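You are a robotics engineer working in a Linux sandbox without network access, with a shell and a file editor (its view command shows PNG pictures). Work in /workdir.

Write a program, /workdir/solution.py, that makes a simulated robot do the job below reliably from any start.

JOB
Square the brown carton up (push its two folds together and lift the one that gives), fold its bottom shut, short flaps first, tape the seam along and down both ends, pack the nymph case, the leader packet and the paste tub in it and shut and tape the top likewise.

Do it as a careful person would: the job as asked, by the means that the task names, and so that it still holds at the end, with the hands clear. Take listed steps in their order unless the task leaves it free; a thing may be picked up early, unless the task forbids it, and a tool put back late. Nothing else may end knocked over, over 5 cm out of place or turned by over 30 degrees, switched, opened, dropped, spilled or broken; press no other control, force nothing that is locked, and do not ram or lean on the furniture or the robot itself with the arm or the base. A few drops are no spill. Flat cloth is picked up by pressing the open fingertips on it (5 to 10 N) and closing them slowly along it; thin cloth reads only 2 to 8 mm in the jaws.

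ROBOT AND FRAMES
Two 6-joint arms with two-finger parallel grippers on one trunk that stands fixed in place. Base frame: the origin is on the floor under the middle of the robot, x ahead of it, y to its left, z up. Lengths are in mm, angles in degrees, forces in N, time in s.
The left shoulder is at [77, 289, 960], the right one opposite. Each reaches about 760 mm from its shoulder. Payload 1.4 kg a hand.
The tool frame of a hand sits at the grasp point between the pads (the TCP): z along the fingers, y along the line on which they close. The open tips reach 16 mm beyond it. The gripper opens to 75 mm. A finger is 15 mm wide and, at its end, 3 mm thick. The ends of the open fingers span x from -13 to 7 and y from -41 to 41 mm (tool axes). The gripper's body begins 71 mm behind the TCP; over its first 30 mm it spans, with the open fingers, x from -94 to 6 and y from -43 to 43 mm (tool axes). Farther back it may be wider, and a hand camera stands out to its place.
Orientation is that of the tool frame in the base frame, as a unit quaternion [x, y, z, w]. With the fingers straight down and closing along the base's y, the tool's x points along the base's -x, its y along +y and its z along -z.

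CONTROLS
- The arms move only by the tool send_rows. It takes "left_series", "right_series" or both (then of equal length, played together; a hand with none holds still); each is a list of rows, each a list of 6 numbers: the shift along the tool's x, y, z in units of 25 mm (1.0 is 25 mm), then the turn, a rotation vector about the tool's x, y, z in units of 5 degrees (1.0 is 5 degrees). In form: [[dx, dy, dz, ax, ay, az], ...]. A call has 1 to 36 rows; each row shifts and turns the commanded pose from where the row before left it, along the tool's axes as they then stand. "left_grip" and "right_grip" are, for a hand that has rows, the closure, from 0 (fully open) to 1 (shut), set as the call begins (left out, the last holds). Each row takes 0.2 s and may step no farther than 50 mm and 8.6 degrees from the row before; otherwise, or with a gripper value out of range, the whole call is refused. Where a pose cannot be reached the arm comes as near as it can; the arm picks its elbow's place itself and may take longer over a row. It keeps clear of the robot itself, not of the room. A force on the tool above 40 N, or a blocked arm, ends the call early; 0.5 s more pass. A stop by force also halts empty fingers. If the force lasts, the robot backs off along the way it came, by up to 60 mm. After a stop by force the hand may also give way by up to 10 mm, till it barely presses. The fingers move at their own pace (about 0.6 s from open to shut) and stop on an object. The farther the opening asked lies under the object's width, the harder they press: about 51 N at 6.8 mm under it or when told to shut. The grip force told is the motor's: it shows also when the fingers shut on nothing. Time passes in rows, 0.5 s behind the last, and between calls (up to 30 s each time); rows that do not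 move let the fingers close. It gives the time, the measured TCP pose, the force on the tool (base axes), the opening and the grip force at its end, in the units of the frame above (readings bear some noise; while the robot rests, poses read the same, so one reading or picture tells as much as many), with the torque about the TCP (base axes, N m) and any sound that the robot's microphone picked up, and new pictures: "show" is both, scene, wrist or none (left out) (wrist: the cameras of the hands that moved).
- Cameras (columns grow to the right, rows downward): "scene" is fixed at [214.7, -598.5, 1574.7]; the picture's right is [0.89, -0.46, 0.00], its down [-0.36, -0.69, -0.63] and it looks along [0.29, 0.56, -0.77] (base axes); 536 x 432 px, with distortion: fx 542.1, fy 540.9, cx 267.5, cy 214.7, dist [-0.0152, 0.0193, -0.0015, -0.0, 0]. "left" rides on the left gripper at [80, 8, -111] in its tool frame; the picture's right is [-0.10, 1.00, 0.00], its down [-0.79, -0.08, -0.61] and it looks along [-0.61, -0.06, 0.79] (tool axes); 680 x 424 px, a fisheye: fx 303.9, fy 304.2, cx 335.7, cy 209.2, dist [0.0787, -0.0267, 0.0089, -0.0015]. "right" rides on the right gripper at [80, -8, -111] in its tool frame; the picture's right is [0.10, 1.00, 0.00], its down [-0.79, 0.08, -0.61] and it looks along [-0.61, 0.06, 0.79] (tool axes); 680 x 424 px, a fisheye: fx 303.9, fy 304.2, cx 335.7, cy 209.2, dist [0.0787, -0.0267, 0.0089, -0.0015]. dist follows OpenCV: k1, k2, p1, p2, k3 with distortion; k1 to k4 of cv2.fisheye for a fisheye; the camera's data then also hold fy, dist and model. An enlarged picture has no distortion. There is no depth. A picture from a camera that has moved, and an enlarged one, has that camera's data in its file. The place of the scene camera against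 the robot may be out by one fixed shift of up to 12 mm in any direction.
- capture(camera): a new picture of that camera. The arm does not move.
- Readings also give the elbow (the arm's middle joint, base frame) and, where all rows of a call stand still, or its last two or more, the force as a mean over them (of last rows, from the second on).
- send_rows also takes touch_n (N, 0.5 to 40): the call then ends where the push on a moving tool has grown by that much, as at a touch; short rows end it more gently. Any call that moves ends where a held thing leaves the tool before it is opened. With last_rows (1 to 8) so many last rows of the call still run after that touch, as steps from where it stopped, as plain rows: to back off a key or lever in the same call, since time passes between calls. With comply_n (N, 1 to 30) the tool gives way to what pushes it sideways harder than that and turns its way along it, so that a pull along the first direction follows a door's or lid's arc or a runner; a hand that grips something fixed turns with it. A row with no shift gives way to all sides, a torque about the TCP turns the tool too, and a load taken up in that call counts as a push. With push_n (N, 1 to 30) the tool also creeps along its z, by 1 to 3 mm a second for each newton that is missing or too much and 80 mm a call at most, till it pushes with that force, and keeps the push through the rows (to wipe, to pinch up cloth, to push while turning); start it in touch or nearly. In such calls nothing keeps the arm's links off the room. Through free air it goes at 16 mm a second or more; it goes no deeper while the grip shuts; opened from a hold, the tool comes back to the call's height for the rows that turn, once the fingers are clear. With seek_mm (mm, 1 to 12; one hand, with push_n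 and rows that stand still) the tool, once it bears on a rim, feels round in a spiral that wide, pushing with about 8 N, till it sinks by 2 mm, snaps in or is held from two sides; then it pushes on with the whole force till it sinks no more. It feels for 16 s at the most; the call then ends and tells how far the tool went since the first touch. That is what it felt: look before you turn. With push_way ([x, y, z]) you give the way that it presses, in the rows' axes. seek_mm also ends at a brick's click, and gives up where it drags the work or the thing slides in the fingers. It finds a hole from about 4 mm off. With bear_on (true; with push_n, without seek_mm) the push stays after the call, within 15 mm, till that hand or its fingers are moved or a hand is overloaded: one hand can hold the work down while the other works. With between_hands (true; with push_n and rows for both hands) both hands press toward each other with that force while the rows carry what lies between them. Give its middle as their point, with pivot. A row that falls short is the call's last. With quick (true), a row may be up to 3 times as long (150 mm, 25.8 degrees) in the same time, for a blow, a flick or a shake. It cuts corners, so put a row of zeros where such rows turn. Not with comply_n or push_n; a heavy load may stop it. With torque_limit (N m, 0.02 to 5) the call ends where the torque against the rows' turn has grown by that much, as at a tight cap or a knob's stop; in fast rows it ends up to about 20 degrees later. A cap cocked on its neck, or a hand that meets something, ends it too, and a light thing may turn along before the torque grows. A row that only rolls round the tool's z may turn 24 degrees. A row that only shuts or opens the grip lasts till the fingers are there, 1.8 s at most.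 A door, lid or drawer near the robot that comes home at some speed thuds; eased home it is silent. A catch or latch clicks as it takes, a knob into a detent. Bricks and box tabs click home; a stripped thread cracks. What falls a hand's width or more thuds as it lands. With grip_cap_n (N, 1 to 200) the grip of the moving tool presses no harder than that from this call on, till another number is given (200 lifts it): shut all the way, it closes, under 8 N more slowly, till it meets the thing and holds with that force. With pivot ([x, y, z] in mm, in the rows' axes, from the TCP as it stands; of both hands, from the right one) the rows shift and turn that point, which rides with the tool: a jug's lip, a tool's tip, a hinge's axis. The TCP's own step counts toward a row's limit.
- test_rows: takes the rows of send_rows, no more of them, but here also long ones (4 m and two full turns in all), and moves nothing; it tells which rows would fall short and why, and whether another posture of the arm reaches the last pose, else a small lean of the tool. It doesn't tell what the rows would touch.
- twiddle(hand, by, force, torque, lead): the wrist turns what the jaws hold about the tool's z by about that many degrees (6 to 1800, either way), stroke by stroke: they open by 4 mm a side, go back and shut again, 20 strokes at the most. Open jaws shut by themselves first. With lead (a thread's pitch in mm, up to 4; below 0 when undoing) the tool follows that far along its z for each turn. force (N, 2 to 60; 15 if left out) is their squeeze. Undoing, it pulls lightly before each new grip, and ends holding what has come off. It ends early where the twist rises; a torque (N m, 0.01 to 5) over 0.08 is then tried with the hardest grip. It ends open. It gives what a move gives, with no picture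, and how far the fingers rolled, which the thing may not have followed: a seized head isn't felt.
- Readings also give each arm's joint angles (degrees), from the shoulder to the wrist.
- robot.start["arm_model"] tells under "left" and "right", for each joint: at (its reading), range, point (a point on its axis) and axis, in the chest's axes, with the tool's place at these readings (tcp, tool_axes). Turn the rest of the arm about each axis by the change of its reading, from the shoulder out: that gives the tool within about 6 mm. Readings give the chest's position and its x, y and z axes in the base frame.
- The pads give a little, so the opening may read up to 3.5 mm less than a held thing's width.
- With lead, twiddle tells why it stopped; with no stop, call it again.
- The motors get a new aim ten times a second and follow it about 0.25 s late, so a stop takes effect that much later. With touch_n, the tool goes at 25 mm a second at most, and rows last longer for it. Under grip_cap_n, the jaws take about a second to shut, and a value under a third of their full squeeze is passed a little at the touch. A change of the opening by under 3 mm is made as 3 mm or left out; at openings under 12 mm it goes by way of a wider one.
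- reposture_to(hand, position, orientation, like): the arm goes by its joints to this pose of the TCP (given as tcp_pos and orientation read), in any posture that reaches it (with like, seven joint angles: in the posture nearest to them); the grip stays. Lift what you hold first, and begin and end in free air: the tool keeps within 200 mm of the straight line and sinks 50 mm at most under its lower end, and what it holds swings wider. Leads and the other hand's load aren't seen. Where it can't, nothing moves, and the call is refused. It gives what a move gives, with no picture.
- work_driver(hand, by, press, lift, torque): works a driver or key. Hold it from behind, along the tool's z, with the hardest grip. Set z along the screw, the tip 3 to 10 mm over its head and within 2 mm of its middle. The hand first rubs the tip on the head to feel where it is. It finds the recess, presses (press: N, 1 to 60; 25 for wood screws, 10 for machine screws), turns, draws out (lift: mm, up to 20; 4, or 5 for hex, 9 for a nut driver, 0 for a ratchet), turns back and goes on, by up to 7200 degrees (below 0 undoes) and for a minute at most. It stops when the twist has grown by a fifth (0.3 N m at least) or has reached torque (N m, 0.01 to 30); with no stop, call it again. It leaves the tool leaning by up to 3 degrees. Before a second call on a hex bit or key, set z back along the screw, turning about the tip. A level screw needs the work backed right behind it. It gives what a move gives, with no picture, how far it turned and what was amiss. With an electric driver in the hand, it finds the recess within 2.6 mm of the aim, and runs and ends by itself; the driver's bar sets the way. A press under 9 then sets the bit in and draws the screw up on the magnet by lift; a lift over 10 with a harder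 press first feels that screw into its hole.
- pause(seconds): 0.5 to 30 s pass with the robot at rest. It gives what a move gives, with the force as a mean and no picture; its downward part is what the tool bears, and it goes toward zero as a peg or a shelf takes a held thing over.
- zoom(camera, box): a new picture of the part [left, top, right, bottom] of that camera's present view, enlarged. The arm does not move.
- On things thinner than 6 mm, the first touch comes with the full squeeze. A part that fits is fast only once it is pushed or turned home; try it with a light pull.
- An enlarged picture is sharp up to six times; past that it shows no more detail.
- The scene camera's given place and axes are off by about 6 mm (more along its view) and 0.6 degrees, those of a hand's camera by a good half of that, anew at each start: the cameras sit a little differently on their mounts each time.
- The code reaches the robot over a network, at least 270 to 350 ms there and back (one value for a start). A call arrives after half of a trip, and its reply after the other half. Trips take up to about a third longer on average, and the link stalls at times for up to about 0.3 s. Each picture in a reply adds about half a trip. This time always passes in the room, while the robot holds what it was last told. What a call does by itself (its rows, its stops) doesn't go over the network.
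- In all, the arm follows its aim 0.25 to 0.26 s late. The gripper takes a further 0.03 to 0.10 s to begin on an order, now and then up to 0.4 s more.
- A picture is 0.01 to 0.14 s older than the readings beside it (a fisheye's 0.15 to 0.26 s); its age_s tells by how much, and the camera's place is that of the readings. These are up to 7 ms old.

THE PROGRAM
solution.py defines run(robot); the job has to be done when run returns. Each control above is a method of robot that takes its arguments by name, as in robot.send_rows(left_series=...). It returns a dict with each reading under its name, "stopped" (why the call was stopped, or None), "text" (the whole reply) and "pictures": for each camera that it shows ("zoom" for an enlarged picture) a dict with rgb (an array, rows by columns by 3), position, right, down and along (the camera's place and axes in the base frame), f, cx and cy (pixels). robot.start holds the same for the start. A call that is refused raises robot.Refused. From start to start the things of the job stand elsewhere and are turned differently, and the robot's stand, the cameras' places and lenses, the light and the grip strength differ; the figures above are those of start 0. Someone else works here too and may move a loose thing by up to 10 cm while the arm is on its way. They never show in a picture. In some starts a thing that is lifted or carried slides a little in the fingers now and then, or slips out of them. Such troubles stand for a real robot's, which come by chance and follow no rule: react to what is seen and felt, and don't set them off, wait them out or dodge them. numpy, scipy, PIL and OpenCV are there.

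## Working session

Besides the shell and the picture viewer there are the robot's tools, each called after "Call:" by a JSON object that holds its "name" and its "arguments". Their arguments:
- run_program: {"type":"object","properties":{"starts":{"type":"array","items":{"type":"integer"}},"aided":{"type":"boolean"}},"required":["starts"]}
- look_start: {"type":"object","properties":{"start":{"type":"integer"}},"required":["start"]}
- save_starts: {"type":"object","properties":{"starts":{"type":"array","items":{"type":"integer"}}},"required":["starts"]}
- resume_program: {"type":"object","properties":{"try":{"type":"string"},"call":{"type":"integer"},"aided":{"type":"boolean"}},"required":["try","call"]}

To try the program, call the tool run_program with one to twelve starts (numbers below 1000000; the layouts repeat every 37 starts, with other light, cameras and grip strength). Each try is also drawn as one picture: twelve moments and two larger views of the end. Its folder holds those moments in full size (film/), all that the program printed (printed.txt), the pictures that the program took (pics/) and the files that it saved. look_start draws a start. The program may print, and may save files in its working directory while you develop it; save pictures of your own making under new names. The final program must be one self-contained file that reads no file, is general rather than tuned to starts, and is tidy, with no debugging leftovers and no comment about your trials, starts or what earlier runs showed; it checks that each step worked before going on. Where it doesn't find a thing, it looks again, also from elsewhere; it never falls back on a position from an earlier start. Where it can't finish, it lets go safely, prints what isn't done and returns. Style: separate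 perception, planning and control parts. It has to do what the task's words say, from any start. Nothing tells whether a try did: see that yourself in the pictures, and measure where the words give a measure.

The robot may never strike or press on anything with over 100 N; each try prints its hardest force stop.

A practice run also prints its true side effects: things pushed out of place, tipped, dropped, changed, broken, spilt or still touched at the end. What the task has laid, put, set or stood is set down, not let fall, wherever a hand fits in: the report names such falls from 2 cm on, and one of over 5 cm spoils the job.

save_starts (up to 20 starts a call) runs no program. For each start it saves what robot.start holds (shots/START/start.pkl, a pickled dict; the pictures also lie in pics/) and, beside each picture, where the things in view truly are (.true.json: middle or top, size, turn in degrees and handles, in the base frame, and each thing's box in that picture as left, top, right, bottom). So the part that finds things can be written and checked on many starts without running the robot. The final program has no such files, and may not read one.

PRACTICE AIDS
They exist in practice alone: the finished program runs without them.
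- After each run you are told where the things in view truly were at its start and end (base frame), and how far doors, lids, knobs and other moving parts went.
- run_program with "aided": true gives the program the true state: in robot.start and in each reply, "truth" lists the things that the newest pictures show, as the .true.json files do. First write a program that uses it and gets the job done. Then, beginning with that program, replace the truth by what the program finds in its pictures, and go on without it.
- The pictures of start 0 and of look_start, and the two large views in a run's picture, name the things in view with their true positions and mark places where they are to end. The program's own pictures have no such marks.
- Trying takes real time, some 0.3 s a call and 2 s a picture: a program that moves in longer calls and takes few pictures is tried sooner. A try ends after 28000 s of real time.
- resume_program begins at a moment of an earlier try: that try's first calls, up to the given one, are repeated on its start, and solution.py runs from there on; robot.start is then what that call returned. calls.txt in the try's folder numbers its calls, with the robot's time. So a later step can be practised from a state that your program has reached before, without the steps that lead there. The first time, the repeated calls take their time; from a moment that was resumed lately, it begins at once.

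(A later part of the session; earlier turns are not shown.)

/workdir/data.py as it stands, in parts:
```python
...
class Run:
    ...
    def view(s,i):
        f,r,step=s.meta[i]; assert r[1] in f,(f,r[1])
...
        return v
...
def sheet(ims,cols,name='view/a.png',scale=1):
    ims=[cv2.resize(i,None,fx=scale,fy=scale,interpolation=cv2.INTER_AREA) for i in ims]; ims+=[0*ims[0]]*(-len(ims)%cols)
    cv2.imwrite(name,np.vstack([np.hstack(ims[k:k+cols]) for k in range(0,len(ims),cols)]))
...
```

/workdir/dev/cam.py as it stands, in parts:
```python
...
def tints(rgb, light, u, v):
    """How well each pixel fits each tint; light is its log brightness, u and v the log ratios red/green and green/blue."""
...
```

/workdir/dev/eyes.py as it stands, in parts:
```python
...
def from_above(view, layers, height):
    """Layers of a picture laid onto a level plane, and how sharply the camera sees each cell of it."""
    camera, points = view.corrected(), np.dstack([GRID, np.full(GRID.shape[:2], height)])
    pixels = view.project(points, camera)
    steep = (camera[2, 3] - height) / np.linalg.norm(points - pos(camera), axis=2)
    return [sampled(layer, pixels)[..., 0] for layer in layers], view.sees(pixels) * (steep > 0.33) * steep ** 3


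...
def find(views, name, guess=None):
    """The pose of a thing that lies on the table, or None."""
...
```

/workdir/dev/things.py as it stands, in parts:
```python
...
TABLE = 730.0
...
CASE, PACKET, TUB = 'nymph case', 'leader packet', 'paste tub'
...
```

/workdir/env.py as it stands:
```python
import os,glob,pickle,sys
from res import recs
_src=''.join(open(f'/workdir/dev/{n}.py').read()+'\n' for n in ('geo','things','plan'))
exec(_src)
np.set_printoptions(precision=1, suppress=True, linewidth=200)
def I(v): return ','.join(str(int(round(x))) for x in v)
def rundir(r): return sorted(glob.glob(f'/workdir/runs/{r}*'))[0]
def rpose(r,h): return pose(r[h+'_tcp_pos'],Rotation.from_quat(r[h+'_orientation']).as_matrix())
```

```bash
cd /workdir && cat dev/cam.py dev/shapes.py dev/eyes.py
```

```text
# ---------------------------------------------------------------- perception: the hands' cameras

PLAIN, CARD, RED, AMBER, ORANGE, TEAL, YELLOW, WHITE, DARK, WOOD, GLARE = range(11)


def rising(x, low, high):
    return np.clip((x - low) / (high - low), 0, 1)


def blurred(image, sigma):
    return cv2.GaussianBlur(image, (0, 0), sigma)


def tints(rgb, light, u, v):
    """How well each pixel fits each tint; light is its log brightness, u and v the log ratios red/green and green/blue."""
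    grey = rising(np.hypot(u, v), 0.3, 0.15)
    rules = {PLAIN: [0 * u],
             CARD: [rising(v - u, -0.02, 0.08), rising(u, -0.08, 0.02), rising(v, 0.08, 0.16)],
             RED: [rising(u - v, 0.17, 0.4)],
             AMBER: [rising(v - u, 0.1, 0.3), rising(u, 0.15, 0.25)],
             ORANGE: [rising(u, 0.36, 0.48), rising(v, 0.2, 0.35)],
             TEAL: [rising(u, -0.1, -0.25), rising(v - u * 0.08, 0.1, 0.04)],
             YELLOW: [rising(v - 2 * u, 0.1, 0.3), rising(u, -0.1, -0.03), rising(light, 4.3, 4.7)],
             WHITE: [grey, rising(light, 4.6, 4.9)],
             DARK: [rising(light, 4.45, 4.1)],
             WOOD: [rising(v - u, 0.06, -0.01), rising(u, 0.1, 0.17), rising(u, 0.55, 0.45)],
             GLARE: [rising(rgb[..., 0], 200, 235), rising(rgb[..., 1], 225, 245)]}
    fits = np.array([np.min(rules[k], axis=0) for k in sorted(rules)], np.float32)
    for k in (YELLOW, TEAL):
        fits[k] = np.maximum(fits[k], fits[GLARE] * cv2.dilate(fits[k], np.ones((61, 61))))
    return fits


class Calibration:
    """What the pictures have shown of the readings' errors.

    Each arm has six joint offsets, a sag, and a turn and a shift of the camera on its mount. The offsets turn
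    the tool but hardly shift it where it points down ahead of the shoulder.
    """

    def __init__(self):
        self.zeroed = {h: jacobian(h, pose((400, 300 * SIDE[h], 800), DOWN)) * vec(0, 0, 0, 1, 1, 1)[:, None] for h in HANDS}
        spread = vec(0.6, 0.7, 0.6, 2.9, 1.7, 1.8, 3.5, 0.4, 0.4, 0.4, 2.5, 2.5, 3.5)
        self.mean, self.untaught = np.tile(-3.0 * (np.arange(13) == 6), 2), np.diag(np.tile(spread, 2) ** 2)
        self.covariance = self.untaught

    def effect(self, hand, T, camera=None):
        """The matrix that gives the turn and the shift of a tool or its camera."""
        mount = np.zeros((6, 6))
        if camera is not None:
            axes = camera[:3, :3]
            mount = np.block([[axes, 0 * axes], [np.radians(np.cross(axes.T, pos(T) - pos(camera)).T), axes]])
        own = np.column_stack([jacobian(hand, T) - self.zeroed[hand], np.eye(6)[5], mount])
        return np.hstack([own * (h == hand) for h in HANDS])

    def tool_shift(self, hand, T):
        """How far the tool truly lies from where it is read."""
        return self.effect(hand, T)[3:] @ self.mean

    def expect(self, views):
        """The mean and the covariance of these views' errors."""
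        effect = np.vstack([view.effect for view in views])
        play = np.diag(np.tile(vec(0.45, 0.45, 0.45, 2, 2, 2) ** 2, len(views)))
        return effect @ self.mean, effect @ self.covariance @ effect.T + play

    def learn(self, views, errors, covariance):
        expected, scatter = self.expect(views)
        gain = self.covariance @ np.vstack([view.effect for view in views]).T @ np.linalg.inv(scatter)
        self.mean = self.mean + gain @ (errors - expected)
        self.covariance = 0.99 * (self.covariance - gain @ (scatter - covariance) @ gain.T) + 0.01 * self.untaught


class View:
    """A picture of a hand's fisheye camera. Its error is a turn about the tool point and a shift."""

    def __init__(self, picture, tcp, hand, width, calibration):
        self.tcp, self.hand, self.calibration = tcp, hand, calibration
        axes = np.column_stack([picture[k] for k in ('right', 'down', 'along')])
        self.camera = pose(picture['position'], Rotation.from_matrix(axes).as_matrix())
        self.focal = vec(picture['f'], picture['fy'])
        self.centre = vec(picture['cx'], picture['cy'])
        self.lens = np.r_[np.asarray(picture['dist'], float)[::-1], 1.0]
        rgb = blurred(np.asarray(picture['rgb'], np.float32), 0.9)
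        logs = np.log(rgb + 10)
        light, u, v = logs.mean(2), logs[..., 0] - logs[..., 1], logs[..., 1] - logs[..., 2]
        self.colour = np.dstack([light, 2.5 * (v - u), u + v])
        self.tints = tints(rgb, light, blurred(u, 0.8), blurred(v, 0.8))
        self.clear = self.unhidden(width)
        self.mesh = 8 * np.argwhere(self.clear[::8, ::8])[:, ::-1]
        self.mesh_rays = self.rays(self.mesh, np.eye(4))
        self.effect = calibration.effect(hand, tcp, self.camera)
        self.rgb = picture['rgb']  #DEV
        self.id = len(SEEN) - 1  #DEV

    def corrected(self, error=None):
        """The camera's pose with this error, or else with the one that the calibration expects."""
        error = self.effect @ self.calibration.mean if error is None else error
        about = pose(pos(self.tcp))
        return about @ pose(error[3:], from_rotvec(error[:3])) @ inv(about) @ self.camera

    def project(self, points, camera):
        p = apply(inv(camera), points)
        across = np.hypot(p[..., 0], p[..., 1]) + 1e-9
        angle = np.minimum(np.arctan2(across, p[..., 2]), 1.6)
        return p[..., :2] * (angle * np.polyval(self.lens, angle ** 2) / across)[..., None] * self.focal + self.centre

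    def rays(self, pixels, camera):
        q = (np.asarray(pixels, float) - self.centre) / self.focal
        radius = np.linalg.norm(q, axis=-1, keepdims=True) + 1e-9
        angles = np.linspace(0, 1.6, 400)
        angle = np.interp(radius, angles * np.polyval(self.lens, angles ** 2), angles)
        ways = np.concatenate([q / radius * np.sin(angle), np.cos(angle)], axis=-1)
        return ways @ camera[:3, :3].T

    def unhidden(self, width):
        """The pixels that lie inside the lens's circle and beside the gripper."""
        clear = np.zeros(self.colour.shape[:2], np.uint8)
        cv2.circle(clear, tuple(int(c) for c in self.centre), 335, 1, -1)
        finger = [(x, width / 2 + y, z) for x, y, z in FINGER]
        for solid in (finger, finger * vec(1, -1, 1), PALM):
            outline = cv2.convexHull(self.project(apply(self.tcp, solid), self.camera).astype(np.int32))
            cv2.fillConvexPoly(clear, outline, 0)
        return cv2.erode(clear, np.ones((9, 9)), borderValue=0)

    def sees(self, pixels):
        column, row = np.moveaxis(np.rint(pixels).astype(int), -1, 0)
        return self.clear[row.clip(0, self.clear.shape[0] - 1), column.clip(0, self.clear.shape[1] - 1)] > 0
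# ---------------------------------------------------------------- perception: how the things look
# A shape is a pair: an array of flat four-cornered faces, and the tint of each.

def patch(xs, ys, z, tint):
    return vec([(xs[i], ys[j], z) for i, j in ((0, 0), (1, 0), (1, 1), (0, 1))]), [tint]


def disc(ring, z, tint):
    n = len(ring)
    return vec(*[[(*ring[i], z) for i in (k, k + 1, n - 2 - k, n - 1 - k)] for k in range(n // 2 - 1)]), [tint] * (n // 2 - 1)


def band(ring, zs, tint):
    sides = zip(ring, np.roll(ring, -1, 0))
    return vec(*[[(*a, zs[0]), (*b, zs[0]), (*b, zs[1]), (*a, zs[1])] for a, b in sides]), [tint] * len(ring)


def circle(centre, radius, n=14):
    return vec(*centre[:2]) + radius * (1 + 3.3 / n ** 2) * vec(*[(cos(a), sin(a)) for a in np.arange(n) * 360 / n])


def rectangle(xs, ys):
    return patch(xs, ys, 0, PLAIN)[0][0, :, :2]


def together(*shapes):
    return np.vstack([faces for faces, _ in shapes]), np.concatenate([tint for _, tint in shapes])


def prism(ring, zs, tint):
    return together(disc(ring, zs[1], tint), band(ring, zs, tint))


def block(size, tint):
    x, y, z = np.outer(size, (-0.5, 0.5))
    return prism(rectangle(x, y), z, tint)


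FLAT, GUN = 'flat carton', 'tape gun'
SLOT = HALF_LONG - HALF_SHORT
LOOKS = {
    FLAT: together(patch((-116, 116), (-FOLD, FOLD), 10, CARD),
                   *[patch((44 * s, 116 * s), (SLOT - 2.2, SLOT + 2.2), 10.3, DARK) for s in (1, -1)]),
    GUN: together(prism(rectangle((-295, -173), (22.5, 44.5)), (-15, 15), RED),
                  prism(circle(TAPE_ROLL, ROLL_RADIUS), (-24, 24), AMBER),
                  disc(circle(TAPE_ROLL, 37), 25, RED),
                  disc(circle((0, 0), ROLLER, 8), ROLLER_HALF, DARK)),
    CASE: together(block((94, 54, 26), ORANGE), patch((-43, 43), (-13, 24), 13.3, WHITE)),
    PACKET: block(SIZE[PACKET], TEAL),
    TUB: together(prism(circle((0, 0), 22.5), (8, 16), YELLOW), band(circle((0, 0), 21.5), (-16, 8), PLAIN))}
TAPE_RUN = vec((-116, 6.7), *[(12.5 * cos(a), 12.5 * sin(a)) for a in range(-99, 46, 24)])
ROLLER_LOOK = together(prism(circle((0, 0), ROLLER), (-26.5, 26.5), DARK), [part[:-1] for part in band(TAPE_RUN, (-24, 24), AMBER)])
LEVEL = {FLAT: TABLE, GUN: GUN_LEVEL, **{name: TABLE + size[2] / 2 for name, size in SIZE.items()}}
MIDDLE = collections.defaultdict(lambda: np.zeros(3), {GUN: GUN_MIDDLE})


class Carton(collections.namedtuple('Carton', 'pose shear shorts longs legs', defaults=(0.0, (0.0, 0.0), (0.0, 0.0), 0.0))):
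    """The squared carton. Its flaps' angles are listed +x, -x and +y, -y; legs is that of the other end's."""

    def offset(self):
        """How far the shear shifts the middle of the -y wall along x."""
        return -HALF_SHORT * sin(self.shear)

    def params(self):
        return vec(*self.pose[:2, 3], 0, self.shear, *self.shorts, *self.longs)

    def changed(self, params):
        P = pose((*params[:2], self.pose[2, 3]), rot(Z, params[2]) @ self.pose[:3, :3])
        return Carton(P, params[3], tuple(params[4:6]), tuple(params[6:8]), self.legs)

    def shape(self):
        """The outer faces of the four flaps, the four walls and the other end's flaps."""
        across = vec(sin(self.shear), cos(self.shear), 0)
        sides = [(s * HALF_LONG * X, s * np.cross(across, Z), HALF_SHORT * across, SHORT_HINGE) for s in (1, -1)]
        sides += [(s * HALF_SHORT * across, s * Y, HALF_LONG * X, LONG_HINGE) for s in (1, -1)]
        flaps, walls, legs = [], [], []
        for (middle, out, half, hinge), angle in zip(sides, self.shorts + self.longs):
            roots = []
            for end, a, faces in ((Z, angle, flaps), (-Z, self.legs, legs)):
                root = middle + BOARD * out + end * (hinge + BOARD * sin(a))
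                edge = root + FLAP * (end * cos(a) - out * sin(a)) - BOARD * out * (1 - cos(a))
                faces.append([root - half, root + half, edge + half, edge - half])
                roots.append(root)
            wide = half + BOARD * unit(half)
            walls.append([roots[1] - wide, roots[1] + wide, roots[0] + wide, roots[0] - wide])
        return apply(self.pose, flaps + walls + legs), np.full(12, CARD)
# ---------------------------------------------------------------- perception: finding the things

CELL = 5.0
GRID = np.stack(np.meshgrid(np.arange(150, 900, CELL), np.arange(-720, 800, CELL), indexing='ij'), -1)


def from_above(view, layers, height):
    """Layers of a picture laid onto a level plane, and how sharply the camera sees each cell of it."""
    camera, points = view.corrected(), np.dstack([GRID, np.full(GRID.shape[:2], height)])
    pixels = view.project(points, camera)
    steep = (camera[2, 3] - height) / np.linalg.norm(points - pos(camera), axis=2)
    return [sampled(layer, pixels)[..., 0] for layer in layers], view.sees(pixels) * (steep > 0.33) * steep ** 3


def stencils(name, yaw):
    """For each tint of a thing, a filter that answers to its top view."""
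    faces, tint = LOOKS[name]
    corners = apply(pose(R=rot(Z, yaw)), faces - MIDDLE[name])[..., 1::-1] / CELL
    half = int(np.abs(corners).max()) + 8
    drawn = np.full((2 * half + 1,) * 2, PLAIN, np.uint8)
    for k in np.argsort(faces[..., 2].mean(1)):
        cv2.fillConvexPoly(drawn, np.rint(corners[k] + half).astype(np.int32), int(tint[k]))
    masks = {k: np.float32(drawn == k) for k in sorted(set(tint) - {PLAIN, DARK})}
    filters = {k: mask - 0.8 * blurred(mask, 4) for k, mask in masks.items()}
    return {k: f / np.abs(f).sum() / len(filters) for k, f in filters.items()}


def candidates(views, name, count):
    """The places and turns at which a thing's colours fit best in any one view."""
    best, turn = np.full(GRID.shape[:2], -1.0), np.zeros(GRID.shape[:2])
    filters = {yaw: stencils(name, yaw) for yaw in range(0, 15 if name == TUB else 360, 15)}
    for view in views:
        maps, sharp = from_above(view, view.tints[list(filters[0])], LEVEL[name] + LOOKS[name][0][..., 2].max() - 2)
        maps = [np.float32((m - 0.3) * (sharp > 0)) for m in maps]
        for yaw, group in filters.items():
            answer = sum(cv2.filter2D(m, -1, f, borderType=cv2.BORDER_CONSTANT) for m, f in zip(maps, group.values()))
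            turn, best = np.where(answer > best, yaw, turn), np.maximum(answer, best)
    found = []
    for _ in range(count):
        cell = np.unravel_index(best.argmax(), best.shape)
        found.append((*GRID[cell], turn[cell]))
        best[np.linalg.norm(GRID - GRID[cell], axis=2) < 55] = -1
    return found


def lying(name, params):
    return placed(*params[:2], LEVEL[name], params[2]) @ pose(-MIDDLE[name])


def fit_lying(views, name, guess):
    """The best fit of a lying thing near a guess of its x, y and yaw."""
    faces, tint = LOOKS[name]
    point = vec(*guess[:2], LEVEL[name])
    views = sorted(views, key=lambda v: np.linalg.norm(pos(v.camera) - point))
    views = views[:1] + [v for v in views[1:] if np.linalg.norm(pos(v.camera) - point) < 650]
    spread, turns = ((40, 40, 0.01), [0]) if name == TUB else ((40, 40, 20), (-21, -14, -7, 0, 7, 14, 21))
    fits = [Fit(views, lambda p: (apply(lying(name, p), faces), tint), vec(*guess) + Z * flip, spread)
            for flip in ((0, 180) if name in (FLAT, CASE) else (0,))]
    for fit in fits:
        fit.search(30, 30, turns).refine()
    fits.sort(key=lambda fit: -fit.score)
    fits[0].lead = fits[0].score - fits[-1].score  #DEV
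    return fits[0]


def convincing(fit, name):
    coloured = fit.filled() > {GUN: 0.4, CASE: 0.5, TUB: 0.72}.get(name, 0.62) and (name != TUB or fit.filled(RED) < 0.03)
    return coloured and fit.share > 0.78 and fit.doubt()[:2].max() < 25 and fit.doubt()[2] < 5


def find(views, name, guess=None):
    """The pose of a thing that lies on the table, or None."""
    fits = []
    if guess is not None:
        fits = [fit_lying(views, name, (*apply(guess, MIDDLE[name])[:2], heading(guess[:3, 0])))]
    if not any(convincing(fit, name) for fit in fits):
        fits = [fit_lying(views, name, place) for place in candidates(views, name, 3)]
    FITS[:] = fits  #DEV
    best = max((fit for fit in fits if convincing(fit, name)), key=lambda fit: fit.score * fit.share, default=None)
    if best is None:
        return None
    best.teach()
    return lying(name, best.params)


def carton_fit(views, guess, spread):
    return Fit(views, lambda params: guess.changed(params).shape(), guess.params(), spread)


def tape_seen(views, carton):
    """The share of the near end, the seam and the far end that shows tape; NaN for a part that is hidden."""
    wall, shares = HALF_LONG + BOARD, []
    ends = [vec(*[(s * wall, 0, SHUT_FACE - z) for z in range(9, 30, 4)]) for s in (-1, 1)]
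    for line, out in ((ends[0], -X), (vec(*[(x, 0, SHUT_FACE) for x in range(-90, 91, 6)]), Z), (ends[1], X)):
        points = apply(carton.pose, line[:, None] + np.outer((-8, 8, -40, 40), Y))
        contrast = np.full(len(line), np.nan)
        for view in views:
            camera = view.corrected()
            pixels = view.project(points, camera)
            hue = sampled(blurred(view.colour[..., 1:], 1.0), pixels)
            differs = np.linalg.norm(hue[:, :2, None] - hue[:, None, 2:], axis=3).min((1, 2))
            facing = unit(pos(camera) - points.mean((0, 1))) @ carton.pose[:3, :3] @ out > 0.2
            contrast = np.fmax(contrast, np.where(view.sees(pixels).all(1) & facing, differs, np.nan))
        shown = contrast[~np.isnan(contrast)]
        CONTRAST.append(np.round(np.percentile(shown, (10, 90)), 2) if len(shown) else None)  #DEV
        shares.append((shown > 0.2).mean() if len(shown) > len(line) / 2 else np.nan)
    return vec(*shares)


def fit_carton(views, guess):
    """The squared carton near a guess, or None."""
    FITS[:] = []  #DEV
    for reach, turn in ((40, 15), (120, 45)):
        fit = carton_fit(views, guess, (reach, reach, turn, 8, 5, 5, 5, 5))
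        fit.search(reach, 20, np.arange(-turn, turn + 1, 5)).refine((9, 6, 4))
        for _ in range(0 if min(guess.longs) > 80 and tape_seen(views, guess.changed(fit.params))[1] > 0.7 else 3):
            moves = [fit.scan(4 + flap, np.arange(-36, 121 if flap < 2 else 91, 6.0), CARD) for flap in (2, 3, 0, 1)]
            fit.refine((6, 4, 3))
            if max(moves) < 15:
                break
        FITS.append(fit)  #DEV
        if fit.share > 0.72 and fit.filled() > 0.55:
            fit.teach()
            return guess.changed(fit.params)
    return None


def follow_carton(view, carton):
    """The carton, which has hardly moved, in a view from close by, and the fit that found it; or None twice."""
    fit = carton_fit([view], carton, (7, 7, 2.5, 1, 1, 1, 1, 1)).search(10, 10, (-4, 0, 4)).refine((6, 4, 3))
    FITS[:] = [fit]  #DEV
    return (carton.changed(fit.params), fit) if fit.share > 0.6 else (None, None)


def find_roller(fit, U, resting):
    """Where the roller of the gun near U is, in the view of a fit of the carton; its height is known if it is resting."""
    faces, tint = ROLLER_LOOK
    roller = Fit(fit.views, lambda p: (apply(pose(p, U[:3, :3]), faces), tint), pos(U), (18, 15, 2 if resting else 10))
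    roller.errors, roller.expected, roller.scatter = fit.errors, fit.errors.ravel(), 0.01 * np.eye(6)
    roller.search(32, 8, [0] if resting else (-12, 0, 12)).refine((12, 9, 6, 4))
    FITS[:] = [roller]  #DEV
    return roller.params if roller.share > 0.65 and roller.score > 100 else None
```

```bash
cd /workdir && cat dev/fit.py; cat res.py data.py
```

```text
# ---------------------------------------------------------------- perception: fitting shapes to pictures

def first_hits(origin, rays, faces):
    """The face that each ray meets first (-1: none), and how far off."""
    corners = faces - origin
    sides = (rays @ np.cross(corners, np.roll(corners, -1, 1)).reshape(-1, 3).T).reshape(len(rays), -1, 4)
    normals = face_normals(faces)
    depth = (normals * corners[:, 0]).sum(1) / (rays @ normals.T + 1e-12)
    depth[~(((sides >= 0).all(2) | (sides <= 0).all(2)) & (depth > 0))] = 1e6
    nearest = depth.min(1)
    return np.where(nearest < 1e6, depth.argmin(1), -1), nearest


def face_normals(faces):
    normals = np.cross(faces[:, 2] - faces[:, 0], faces[:, 3] - faces[:, 1])
    return normals / (np.linalg.norm(normals, axis=1, keepdims=True) + 1e-9)


def sampled(image, pixels):
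    flat = np.asarray(pixels, np.float32).reshape(len(pixels), -1, 2)
    return cv2.remap(image, flat, None, cv2.INTER_LINEAR, borderMode=cv2.BORDER_REPLICATE).reshape(*pixels.shape[:-1], -1)


class Outline:
    """Points on those edges of a shape that a camera can see, with the tints on both sides."""

    def __init__(self, view, camera, shape, spacing):
        faces, tint = shape
        self.view, self.spacing = view, spacing
        corners = view.project(faces, camera)
        lengths = np.linalg.norm(np.roll(corners, -1, 1) - corners, axis=2).clip(0, 600)
        counts = np.ceil(lengths.ravel() / spacing - 0.3).astype(int)
        edge = np.repeat(np.arange(len(counts)), counts)
        self.face, self.side = np.divmod(edge, 4)
        self.share = (np.cumsum(counts)[edge] - np.arange(len(edge)) - 0.5) / counts[edge]
        self.keep(view.sees(view.project(self.points(faces), camera)))
        self.inner = self.outer = self.face
        if len(self):
            self.keep_visible(camera, faces, tint)

    def __len__(self):
        return len(self.face)

    def keep(self, chosen):
        self.face, self.side, self.share = self.face[chosen], self.side[chosen], self.share[chosen]

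    def keep_visible(self, camera, faces, tint):
        pixels, normals = self.image(faces, camera)
        rays = self.view.rays(np.vstack([pixels - 0.8 * normals, pixels + 0.8 * normals]), camera)
        (inner, outer), (near, far) = (a.reshape(2, -1) for a in first_hits(pos(camera), rays, faces))
        depth = np.linalg.norm(self.points(faces) - pos(camera), axis=1)
        ways = face_normals(faces)
        bent = np.abs((ways[inner] * ways[outer]).sum(1)) < cos(35)
        joined = np.abs(far - depth) < 3 + 0.012 * depth
        shows = np.where(joined, (bent | (tint[inner] != tint[outer])) & (inner > outer), far > depth)
        chosen = (inner == self.face) & shows
        self.keep(chosen)
        self.inner, self.outer = tint[inner[chosen]], np.where(outer < 0, PLAIN, tint[outer])[chosen]

    def points(self, faces, further=0.0):
        start, end = faces[self.face, self.side], faces[self.face, (self.side + 1) % 4]
        return start + (self.share + further)[:, None] * (end - start)

    def image(self, faces, camera):
        """The points in the picture, and the normals that lead out of their faces."""
        points = self.points(faces)
        inward = points + 0.02 * (faces[self.face].mean(1) - points)
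        pixels, ahead, within = self.view.project(np.stack([points, self.points(faces, 0.02), inward]), camera)
        normals = (ahead - pixels)[:, ::-1] * (1, -1)
        normals *= np.sign((normals * (pixels - within)).sum(1))[:, None]
        return pixels, normals / (np.linalg.norm(normals, axis=1, keepdims=True) + 1e-12)

    def evidence(self, pixels, normals, reach):
        """How much each place along the normals, up to reach pixels either way, looks like the edge."""
        steps = np.arange(-reach - 3, reach + 4)[:, None, None] * normals[:, None, None]
        places = pixels[:, None, None] + steps + vec(-3, -1, 1, 3)[:, None] * (normals[:, ::-1] * (1, -1))[:, None, None]
        colour = sampled(self.view.colour, places).mean(2)
        step = np.linalg.norm(colour[:, 4:-2] - colour[:, 2:-4], axis=2)
        tint = np.zeros(colour.shape[:2])
        for k in set(self.inner) | set(self.outer):
            sign = (self.inner == k) * 1.0 - (self.outer == k)
            tint += sign[:, None] * sampled(self.view.tints[k], places).mean((2, 3))
        change = (tint[:, :-6] + tint[:, 1:-5] - tint[:, 5:-1] - tint[:, 6:]) / 2
        return step / (step + 0.15) + 0.5 * change

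    def support(self, faces, camera, reach=2):
        """The evidence at each point, less what any place would give."""
        if not len(self):
            return np.zeros(0)
        return self.evidence(*self.image(faces, camera), reach).max(1) - 0.4


def edge_maps(view):
    """Pictures at a third of the size: the edges in each of eight directions, then the tints."""
    if not hasattr(view, 'maps'):
        smooth = blurred(view.colour, 1.2)
        dx, dy = (cv2.Sobel(smooth, -1, *order, scale=0.3) for order in ((1, 0), (0, 1)))
        steps = [np.linalg.norm(dx * cos(a) + dy * sin(a), axis=2) for a in np.arange(8) * 22.5]
        steps = [np.maximum(steps[k] - 0.8 * steps[k - 4], 0) for k in range(8)]
        edges = [blurred(cv2.dilate(s / (s + 0.08), np.ones((5, 5))), 2) for s in steps]
        maps = [(e - 0.8 * blurred(e, 12)) * view.clear for e in edges]
        maps += [0.5 * (blurred(t, 2) - 0.5 * blurred(t, 12)) * view.clear for t in view.tints]
        view.maps = np.pad(np.array(maps, np.float32)[:, ::3, ::3], ((0, 0), (40, 40), (40, 40)))
    return view.maps


def best_shift(outline, faces, camera, slack):
    """The score and the shift in the picture at which an outline fits best; slack is the shift's spread."""
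    pixels, normals = outline.image(faces, camera)
    reach = int(min(slack * 0.75, 16)) + 1
    windows = np.lib.stride_tricks.sliding_window_view(edge_maps(outline.view), (2 * reach + 1,) * 2, (1, 2))

    def total(layer, places):
        column, row = (np.rint(places / 3).astype(int) + 40 - reach).T
        return windows[layer, row.clip(0, windows.shape[1] - 1), column.clip(0, windows.shape[2] - 1)].sum(0)

    scores = total(np.rint(np.arctan2(normals[:, 1], normals[:, 0]) * 8 / np.pi).astype(int) % 8, pixels)
    for tint, sign in ((outline.inner, -1), (outline.outer, 1)):
        m = (outline.inner != outline.outer) & (tint != PLAIN)
        scores += total(8 + tint[m], (pixels + 4 * sign * normals)[m]) - total(8 + tint[m], (pixels - 4 * sign * normals)[m])
    shifts = 3.0 * np.stack(np.meshgrid(*[np.arange(-reach, reach + 1)] * 2), -1)
    scores = scores * outline.spacing - 12 * (shifts ** 2).sum(2) / slack ** 2
    return scores.max(), shifts.reshape(-1, 2)[scores.argmax()]


class Fit:
    """Fits a shape's parameters, the first three being x, y and yaw, to pictures, together with the views' errors."""

    def __init__(self, views, shape, guess, spread):
        self.views, self.shape = views, shape
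        self.guess, self.spread = vec(*guess), vec(*spread)
        self.expected, self.scatter = views[0].calibration.expect(views)
        self.params, self.errors = self.guess.copy(), self.expected.reshape(-1, 6)
        self.covariance = block_diag(np.diag(self.spread ** 2), self.scatter)
        self.score = self.share = -1.0

    def camera(self, k, change=0.0):
        return self.views[k].corrected(self.errors[k] + change)

    def outlines(self, spacing):
        shape = self.shape(self.params)
        return [Outline(view, self.camera(k), shape, spacing) for k, view in enumerate(self.views)]

    def search(self, reach, step, yaws, spacing=9):
        """Tries places and turns round the guess."""
        offsets = np.arange(-(reach // step), reach // step + 1) * step
        moves = [vec(x, y, 0) for x in offsets for y in offsets if np.hypot(x, y) < reach + step / 2]
        cameras, best = [self.camera(k) for k in range(len(self.views))], (-np.inf,)
        ranges = np.linalg.norm([pos(c) - self.shape(self.guess)[0].mean((0, 1)) for c in cameras], axis=1)
        slacks = 6 * np.sqrt(np.diag(self.scatter).reshape(-1, 6)[:, :3].mean(1)) + 110 * step / ranges + 2
        for yaw in yaws:
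            self.params = self.guess + yaw * (np.arange(len(self.guess)) == 2)
            faces, outlines = self.shape(self.params)[0], self.outlines(spacing)
            for move in moves:
                found = [best_shift(o, faces + move, c, slack) if len(o) else (0, np.zeros(2))
                         for o, c, slack in zip(outlines, cameras, slacks)]
                score = sum(f[0] for f in found) - 6 * ((vec(*move[:2], yaw) / self.spread[:3]) ** 2).sum()
                if score > best[0]:
                    best = score, self.params + np.r_[move[:2], np.zeros(len(self.guess) - 2)], found, outlines
        _, self.params, found, outlines = best
        faces = self.shape(self.params)[0]
        aims = []
        for outline, camera, (_, shift) in zip(outlines, cameras, found):
            pixels, normals = outline.image(faces, camera)
            aims.append((pixels + shift, normals, np.full(len(outline), 0.5)))
        self.solve(outlines, aims, 3)
        return self

    def solve(self, outlines, aims, rounds=1):
        """Moves the outlines' points toward their aims: (pixels, normals, weights) for each picture."""
        n = len(self.params)
        prior = block_diag(np.diag(self.spread ** -2), np.linalg.inv(self.scatter))
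        for _ in range(rounds):
            moved = [self.shape(self.params + 0.1 * d)[0] for d in np.vstack([np.zeros(n), np.eye(n)])]
            H, g = prior.copy(), prior @ np.r_[self.guess - self.params, self.expected - self.errors.ravel()]
            for k, (outline, (pixels, normals, weights)) in enumerate(zip(outlines, aims)):
                points = np.array([outline.points(faces) for faces in moved])
                images = np.vstack([outline.view.project(points, self.camera(k)),
                                    [outline.view.project(points[0], self.camera(k, 0.1 * d)) for d in np.eye(6)]])
                misses = ((pixels - images) * normals).sum(2)
                J, used = (misses[0] - misses[1:]) / 0.1, np.r_[:n, n + 6 * k:n + 6 * k + 6]
                H[np.ix_(used, used)] += J * weights @ J.T
                g[used] += J * weights @ misses[0]
            self.covariance = np.linalg.inv(H)
            change = self.covariance @ g
            self.params, self.errors = self.params + change[:n], self.errors + change[n:].reshape(-1, 6)

    def refine(self, reaches=(9, 6, 4, 3), spacing=6):
        """Draws the outlines to the edges that lie near them."""
        for reach in reaches:
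            faces, outlines, aims = self.shape(self.params)[0], self.outlines(spacing), []
            offsets = np.arange(-reach, reach + 1)
            for k, outline in enumerate(outlines):
                pixels, normals = outline.image(faces, self.camera(k))
                if not len(outline):
                    aims.append((pixels, normals, np.zeros(0)))
                    continue
                odds = np.exp(7 * (outline.evidence(pixels, normals, reach) - 0.45) - 1.5 * (offsets / reach) ** 2)
                mean = odds @ offsets / odds.sum(1)
                scatter = odds @ offsets ** 2 / odds.sum(1) - mean ** 2
                weights = odds.sum(1) / (odds.sum(1) + 1.5 * reach) / (3 + scatter) / (1 + (2 * mean / reach) ** 2)
                aims.append((pixels + mean[:, None] * normals, normals, weights * spacing / 12))
            self.solve(outlines, aims, 2)
        support = self.support(spacing)
        self.score, self.share = support.sum() * spacing, (support > 0).sum() / (len(support) + 5)
        return self

    def support(self, spacing, reach=2):
        faces = self.shape(self.params)[0]
        return np.concatenate([o.support(faces, self.camera(k), reach) for k, o in enumerate(self.outlines(spacing))])

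    def covered(self, k, tint):
        """How well a view's pixels within the shape fit a tint; shadow and glare tell nothing."""
        view = self.views[k]
        hit, _ = first_hits(np.zeros(3), view.mesh_rays, apply(inv(self.camera(k)), self.shape(self.params)[0]))
        column, row = view.mesh[hit >= 0].T
        return np.minimum(view.tints[tint, row, column] + 0.5 * view.tints[[DARK, GLARE]][:, row, column].max(0), 0.6) - 0.5

    def scan(self, index, values, tint):
        """Sets one parameter to the value that leaves the fewest edges missing; returns how far it moved."""
        before, scores = self.params[index], []
        for value in values:
            self.params[index] = value
            edges = np.clip(10 * self.support(6, 3) - 0.5, -2, 0.7).sum()
            inside = sum(self.covered(k, tint).sum() for k in range(len(self.views)))
            scores.append(edges + 2 * inside - min(abs(value - self.guess[index]) / 5, 8))
        self.params[index] = self.guess[index] = values[np.argmax(scores)]
        return abs(self.params[index] - before)

    def doubt(self):
        return np.sqrt(np.diag(self.covariance))[:len(self.params)]

    def teach(self):
        """Passes on to the calibration what this fit has shown."""
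        n = len(self.params)
        self.views[0].calibration.learn(self.views, self.errors.ravel(), self.covariance[n:, n:])

    def filled(self, instead=None):
        """How well the faces' tints, or one tint instead, fit the pictures, from 0 to 1."""
        faces, tint = self.shape(self.params)
        fits = [np.zeros(3)]
        for k, view in enumerate(self.views):
            corners = view.project(faces, self.camera(k)).reshape(-1, 2)
            pixels = np.stack(np.meshgrid(*np.linspace(corners.min(0), corners.max(0), 24).T), -1).reshape(-1, 2)
            hit, _ = first_hits(pos(self.camera(k)), view.rays(pixels, self.camera(k)), faces)
            chosen = (hit >= 0) & (tint[hit] != PLAIN) & view.sees(pixels)
            column, row = np.rint(pixels[chosen]).astype(int).T
            fits.append(view.tints[instead or tint[hit[chosen]], row, column])
        return np.concatenate(fits).mean()
"""res.py RUN STEP[@CLOCK] [LAST] -> dev/resume.py ; res.py - 0 LAST for a fresh run"""
import sys,glob,pickle
def recs(d):
    f=open(d+'/rec.pkl','rb')
    while True:
        try: yield pickle.load(f)
        except EOFError: return
if __name__=='__main__':
    last=int(sys.argv[3]) if len(sys.argv)>3 else 99; st=''
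    if sys.argv[1]!='-':
        d=sorted(glob.glob(f'/workdir/runs/{sys.argv[1]}*'))[0]; k,_,t=sys.argv[2].partition('@')
        if t:
            for r in recs(d):
                if r[0]=='state':
                    if r[1]['clock']>float(t)+.3: break
                    S=r[1]
                if r[0]=='move':
                    if r[2]['clock']>float(t)+.3: break
                    S['sent']=r[1]
                    if len(r)>5: S['trim']=r[5]
                if r[0]=='call' and r[4] is not None:
                    if r[1]=='fit_carton': S['bench'].update(carton=r[4],flat=None)
                    if r[1]=='find_gun': S['bench']['gun']=r[4]
            S['k']=int(k); S['clock']=float(t)
        else: S=[r[1] for r in recs(d) if r[0]=='state' and r[1]['k']==int(k)][0]
        st=pickle.dumps(S).hex()
        L=[l.split() for l in open(d+'/calls.txt') if l.split() and l.split()[0].isdigit()]
        print(d.split('/')[-1],min(L,key=lambda l:abs(float(l[1])-S['clock'])))
    open('/workdir/dev/resume.py','w').write(f'STATE={st!r}\nLAST={last}\n')
import json,re
from env import *
SEEN=[]; FITS=[]; CONTRAST=[]
exec(open('/workdir/dev/cam.py').read())
def loadpic(f):
    p=json.load(open(f[:-4]+'.json')); p['rgb']=cv2.imread(f)[:,:,::-1].copy(); return p
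class Run:
    def __init__(s,name):
        s.dir=rundir(name); s.name=s.dir.split('/')[-1]
        fs=sorted((f for f in glob.glob(s.dir+'/pics/*.png') if not os.path.basename(f).startswith('000')),key=lambda f:int(os.path.basename(f).split('_')[0]))
        s.cal=Calibration(); s.meta=[]; s.calls=[]; k=0; step=0
        for r in recs(s.dir):
            if r[0]=='view': s.meta.append((fs[k],r,step)); k+=1
            elif r[0]=='skip': k+=1
            elif r[0]=='state': step=r[1]['k']
            elif r[0]=='call': s.calls.append((*r[1:],step))
    def view(s,i):
        f,r,step=s.meta[i]; assert r[1] in f,(f,r[1])
        v=View(loadpic(f),r[2],r[1],r[3],s.cal); v.truth=r[4]; v.clock=r[5]; v.file=f; v.step=step; v.poses=r[6] if len(r)>6 else None; v.id=i
        return v
def orthoview(v,x0,x1,y0,y1,z=TABLE,mm=2.0):
    xs=np.arange(x1,x0,-mm); ys=np.arange(y1,y0,-mm)
    G=np.stack(np.broadcast_arrays(xs[:,None],ys[None,:],z),-1).astype(float)
    uv=v.project(G,v.corrected()).astype(np.float32)
    return cv2.remap(v.rgb[:,:,::-1].copy(),uv[...,0],uv[...,1],cv2.INTER_LINEAR)
def grid(im,x1,y1,mm,step=100):
    for x in range(0,x1,step):
        r=int((x1-x)/mm); cv2.line(im,(0,r),(im.shape[1],r),(255,255,0),1) if 0 else None; cv2.putText(im,str(x),(2,r+4),0,0.35,(0,255,255),1)
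        for y in range(-1000,y1,step):
            c=int((y1-y)/mm); cv2.circle(im,(c,r),1,(0,255,255),-1)
    for y in range(-1000,y1,step): cv2.putText(im,str(y),(int((y1-y)/mm)-10,10),0,0.35,(0,255,255),1)
    return im
import collections,time
for _n in ('shapes','fit','eyes'): exec(compile(open(f'/workdir/dev/{_n}.py').read(),_n+'.py','exec'))
def draw(fit,k,scale=1):
    v=fit.views[k]; im=np.clip(v.rgb[:,:,::-1]*1.15,0,255).astype(np.uint8); im=cv2.resize(im,None,fx=scale,fy=scale)
    o=fit.outlines(4)[k]; faces=fit.shape(fit.params)[0]
    if len(o):
        p,n=o.image(faces,fit.camera(k)); s=o.support(faces,fit.camera(k))
        for q,a in zip(p,s): cv2.circle(im,tuple(np.rint((q+.5)*scale-.5).astype(int)),1,(0,255,0) if a>0 else (255,0,255),-1)
    return im
def sheet(ims,cols,name='view/a.png',scale=1):
    ims=[cv2.resize(i,None,fx=scale,fy=scale,interpolation=cv2.INTER_AREA) for i in ims]; ims+=[0*ims[0]]*(-len(ims)%cols)
    cv2.imwrite(name,np.vstack([np.hstack(ims[k:k+cols]) for k in range(0,len(ims),cols)]))
def truth_of(views,name):
    T={}
    for v in views: T.update(v.truth)
    if name==FLAT:
        if 'brown carton' in T: t=T['brown carton']; return placed(*t['centre'][:2],TABLE,t['yaw']+90)@pose((0,-70,0))
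        for n,y in (('brown carton back wall',-70),('brown carton left wall',100)):
            if n in T: t=T[n]; return placed(*t['centre'][:2],TABLE,heading(t['axis'])+180)@pose((0,-y,0))
        return None
    t=T.get('red tape gun' if name==GUN else name)
    return None if t is None else placed(*t['centre'],t['yaw'])@pose(-MIDDLE[name])
```

```bash
cd /workdir && cat t7.py env.py lg.sh pr.sh; ls runs | tail -40
```

```text
# replay the finders
from data import *
import multiprocessing as mp
NAME={'find_flat':FLAT,'find_gun':GUN}
def work(n):
    R=Run(n); out=[]; cache={}
    for fn,ids,args,res,step in R.calls:
        if fn not in('find_flat','find_gun','find_item') or step>int(sys.argv[1]): continue
        name=NAME.get(fn) or args[0]; guess=args[-1] if args else None
        vs=[cache.setdefault(i,None) or R.view(i) for i in ids]; cache=dict(zip(ids,vs))
        t=time.time(); T=find(vs,name,guess); t=time.time()-t
        s=f'{n[4:]} {step} {ids[0]}+{len(ids)} {name[:6]} {"g" if guess is not None else "-"} t{t:.1f} '
        tr=truth_of(vs,name); tr=res if tr is None else tr
        if T is None: s+='NONE'
        elif tr is not None:
            d=apply(T,MIDDLE[name])-apply(tr,MIDDLE[name]); dy=0 if name==TUB else wrap(heading(T[:3,0])-heading(tr[:3,0]),180 if name in SIZE else 360)
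            s+=f'err {I(d[:2])} {dy:.0f}'+(' BAD' if np.hypot(*d[:2])>25 or abs(dy)>8 else '')
        s+=' | '+' '.join(f'[{f.score:.0f} {f.share:.2f} {f.filled():.2f} {I(f.doubt())} L{f.lead:.0f}]' for f in FITS)
        out.append(s)
    out.append(f'{n} cal {R.cal.mean[:7]} {R.cal.mean[13:20]}')
    return out
if __name__=='__main__':
    with mp.Pool(2) as p: print('\n'.join(sum(p.map(work,sys.argv[2:],1),[])))
import os,glob,pickle,sys
from res import recs
_src=''.join(open(f'/workdir/dev/{n}.py').read()+'\n' for n in ('geo','things','plan'))
exec(_src)
np.set_printoptions(precision=1, suppress=True, linewidth=200)
def I(v): return ','.join(str(int(round(x))) for x in v)
def rundir(r): return sorted(glob.glob(f'/workdir/runs/{r}*'))[0]
def rpose(r,h): return pose(r[h+'_tcp_pos'],Rotation.from_quat(r[h+'_orientation']).as_matrix())
#!/bin/bash
d=$(ls -dt /workdir/runs/* | head -1); [ -n "$1" ] && d=$(ls -d /workdir/runs/$1* | head -1)
sed 's/STOP stopped in row/STOP row/; s/the force on the tool changed by as much as was asked.*/touch/; s/the force on the tool passed its limit//; s/\[ */[/g; s/  */ /g' $d/log.txt | cut -c1-${W:-220}
#!/bin/bash
# short digest of a run
W=${W:-150} /workdir/lg.sh $1 | grep -E '^==|^!!|!STOP|!|^ > fit_carton|pinch|^tape|^folds|^drag|^aside|Error|Stuck' | grep -v '^ > fit_carton.*L90' | cut -c1-${W:-150}
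055_start22
056_start6
057_start10
058_start10
059_start10
060_start10
061_start10
062_start10
063_start10
064_start10
065_start10
066_start10
067_start10
068_start10
069_start10
070_start10
071_start10
072_start10
073_start10
074_start10
075_start17
075_start3
075_start34
076_start0
076_start18
076_start3
077_start0
077_start17
077_start18
077_start3
078_start0
078_start17
078_start18
078_start3
079_start0
079_start17
079_start18
079_start3
080_start17
081_start0
```

View /workdir/start0/pics/000_scene.png

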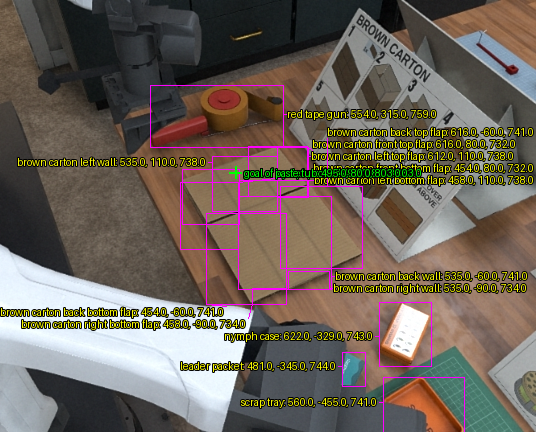

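```bash
cd /workdir && export OMP_NUM_THREADS=1 && cat > t13.py <<'E'
from data import *
ims=[]
for n in sys.argv[1:]:
    R=Run(n)
    c=[c for c in R.calls if c[0]=='Ground'][0]
    vs=[R.view(i) for i in c[1]]
    for name in (FLAT,GUN,CASE,PACKET,TUB): find(vs,name)
    acc=0; W=0; F=0
    for v in vs:
        u=v.colour
        maps,sharp=from_above(v,[v.rgb[...,k].astype(np.float32) for k in range(3)]+[v.tints[WOOD]],TABLE)
        acc=acc+np.dstack(maps)*sharp[...,None]**2; W=W+sharp**2
    m=acc/(W[...,None]+1e-9)
    a=m[::-1,::-1,2::-1].clip(0,255).astype(np.uint8); b=np.dstack([m[::-1,::-1,3]*255]*3).astype(np.uint8)
    ims+=[cv2.resize(a,None,fx=2,fy=2),cv2.resize(b,None,fx=2,fy=2)]
sheet(ims,2)
E
python3 t13.py 079_start0 079_start3 079_start17 075_start34
```

```text
(no output)
```

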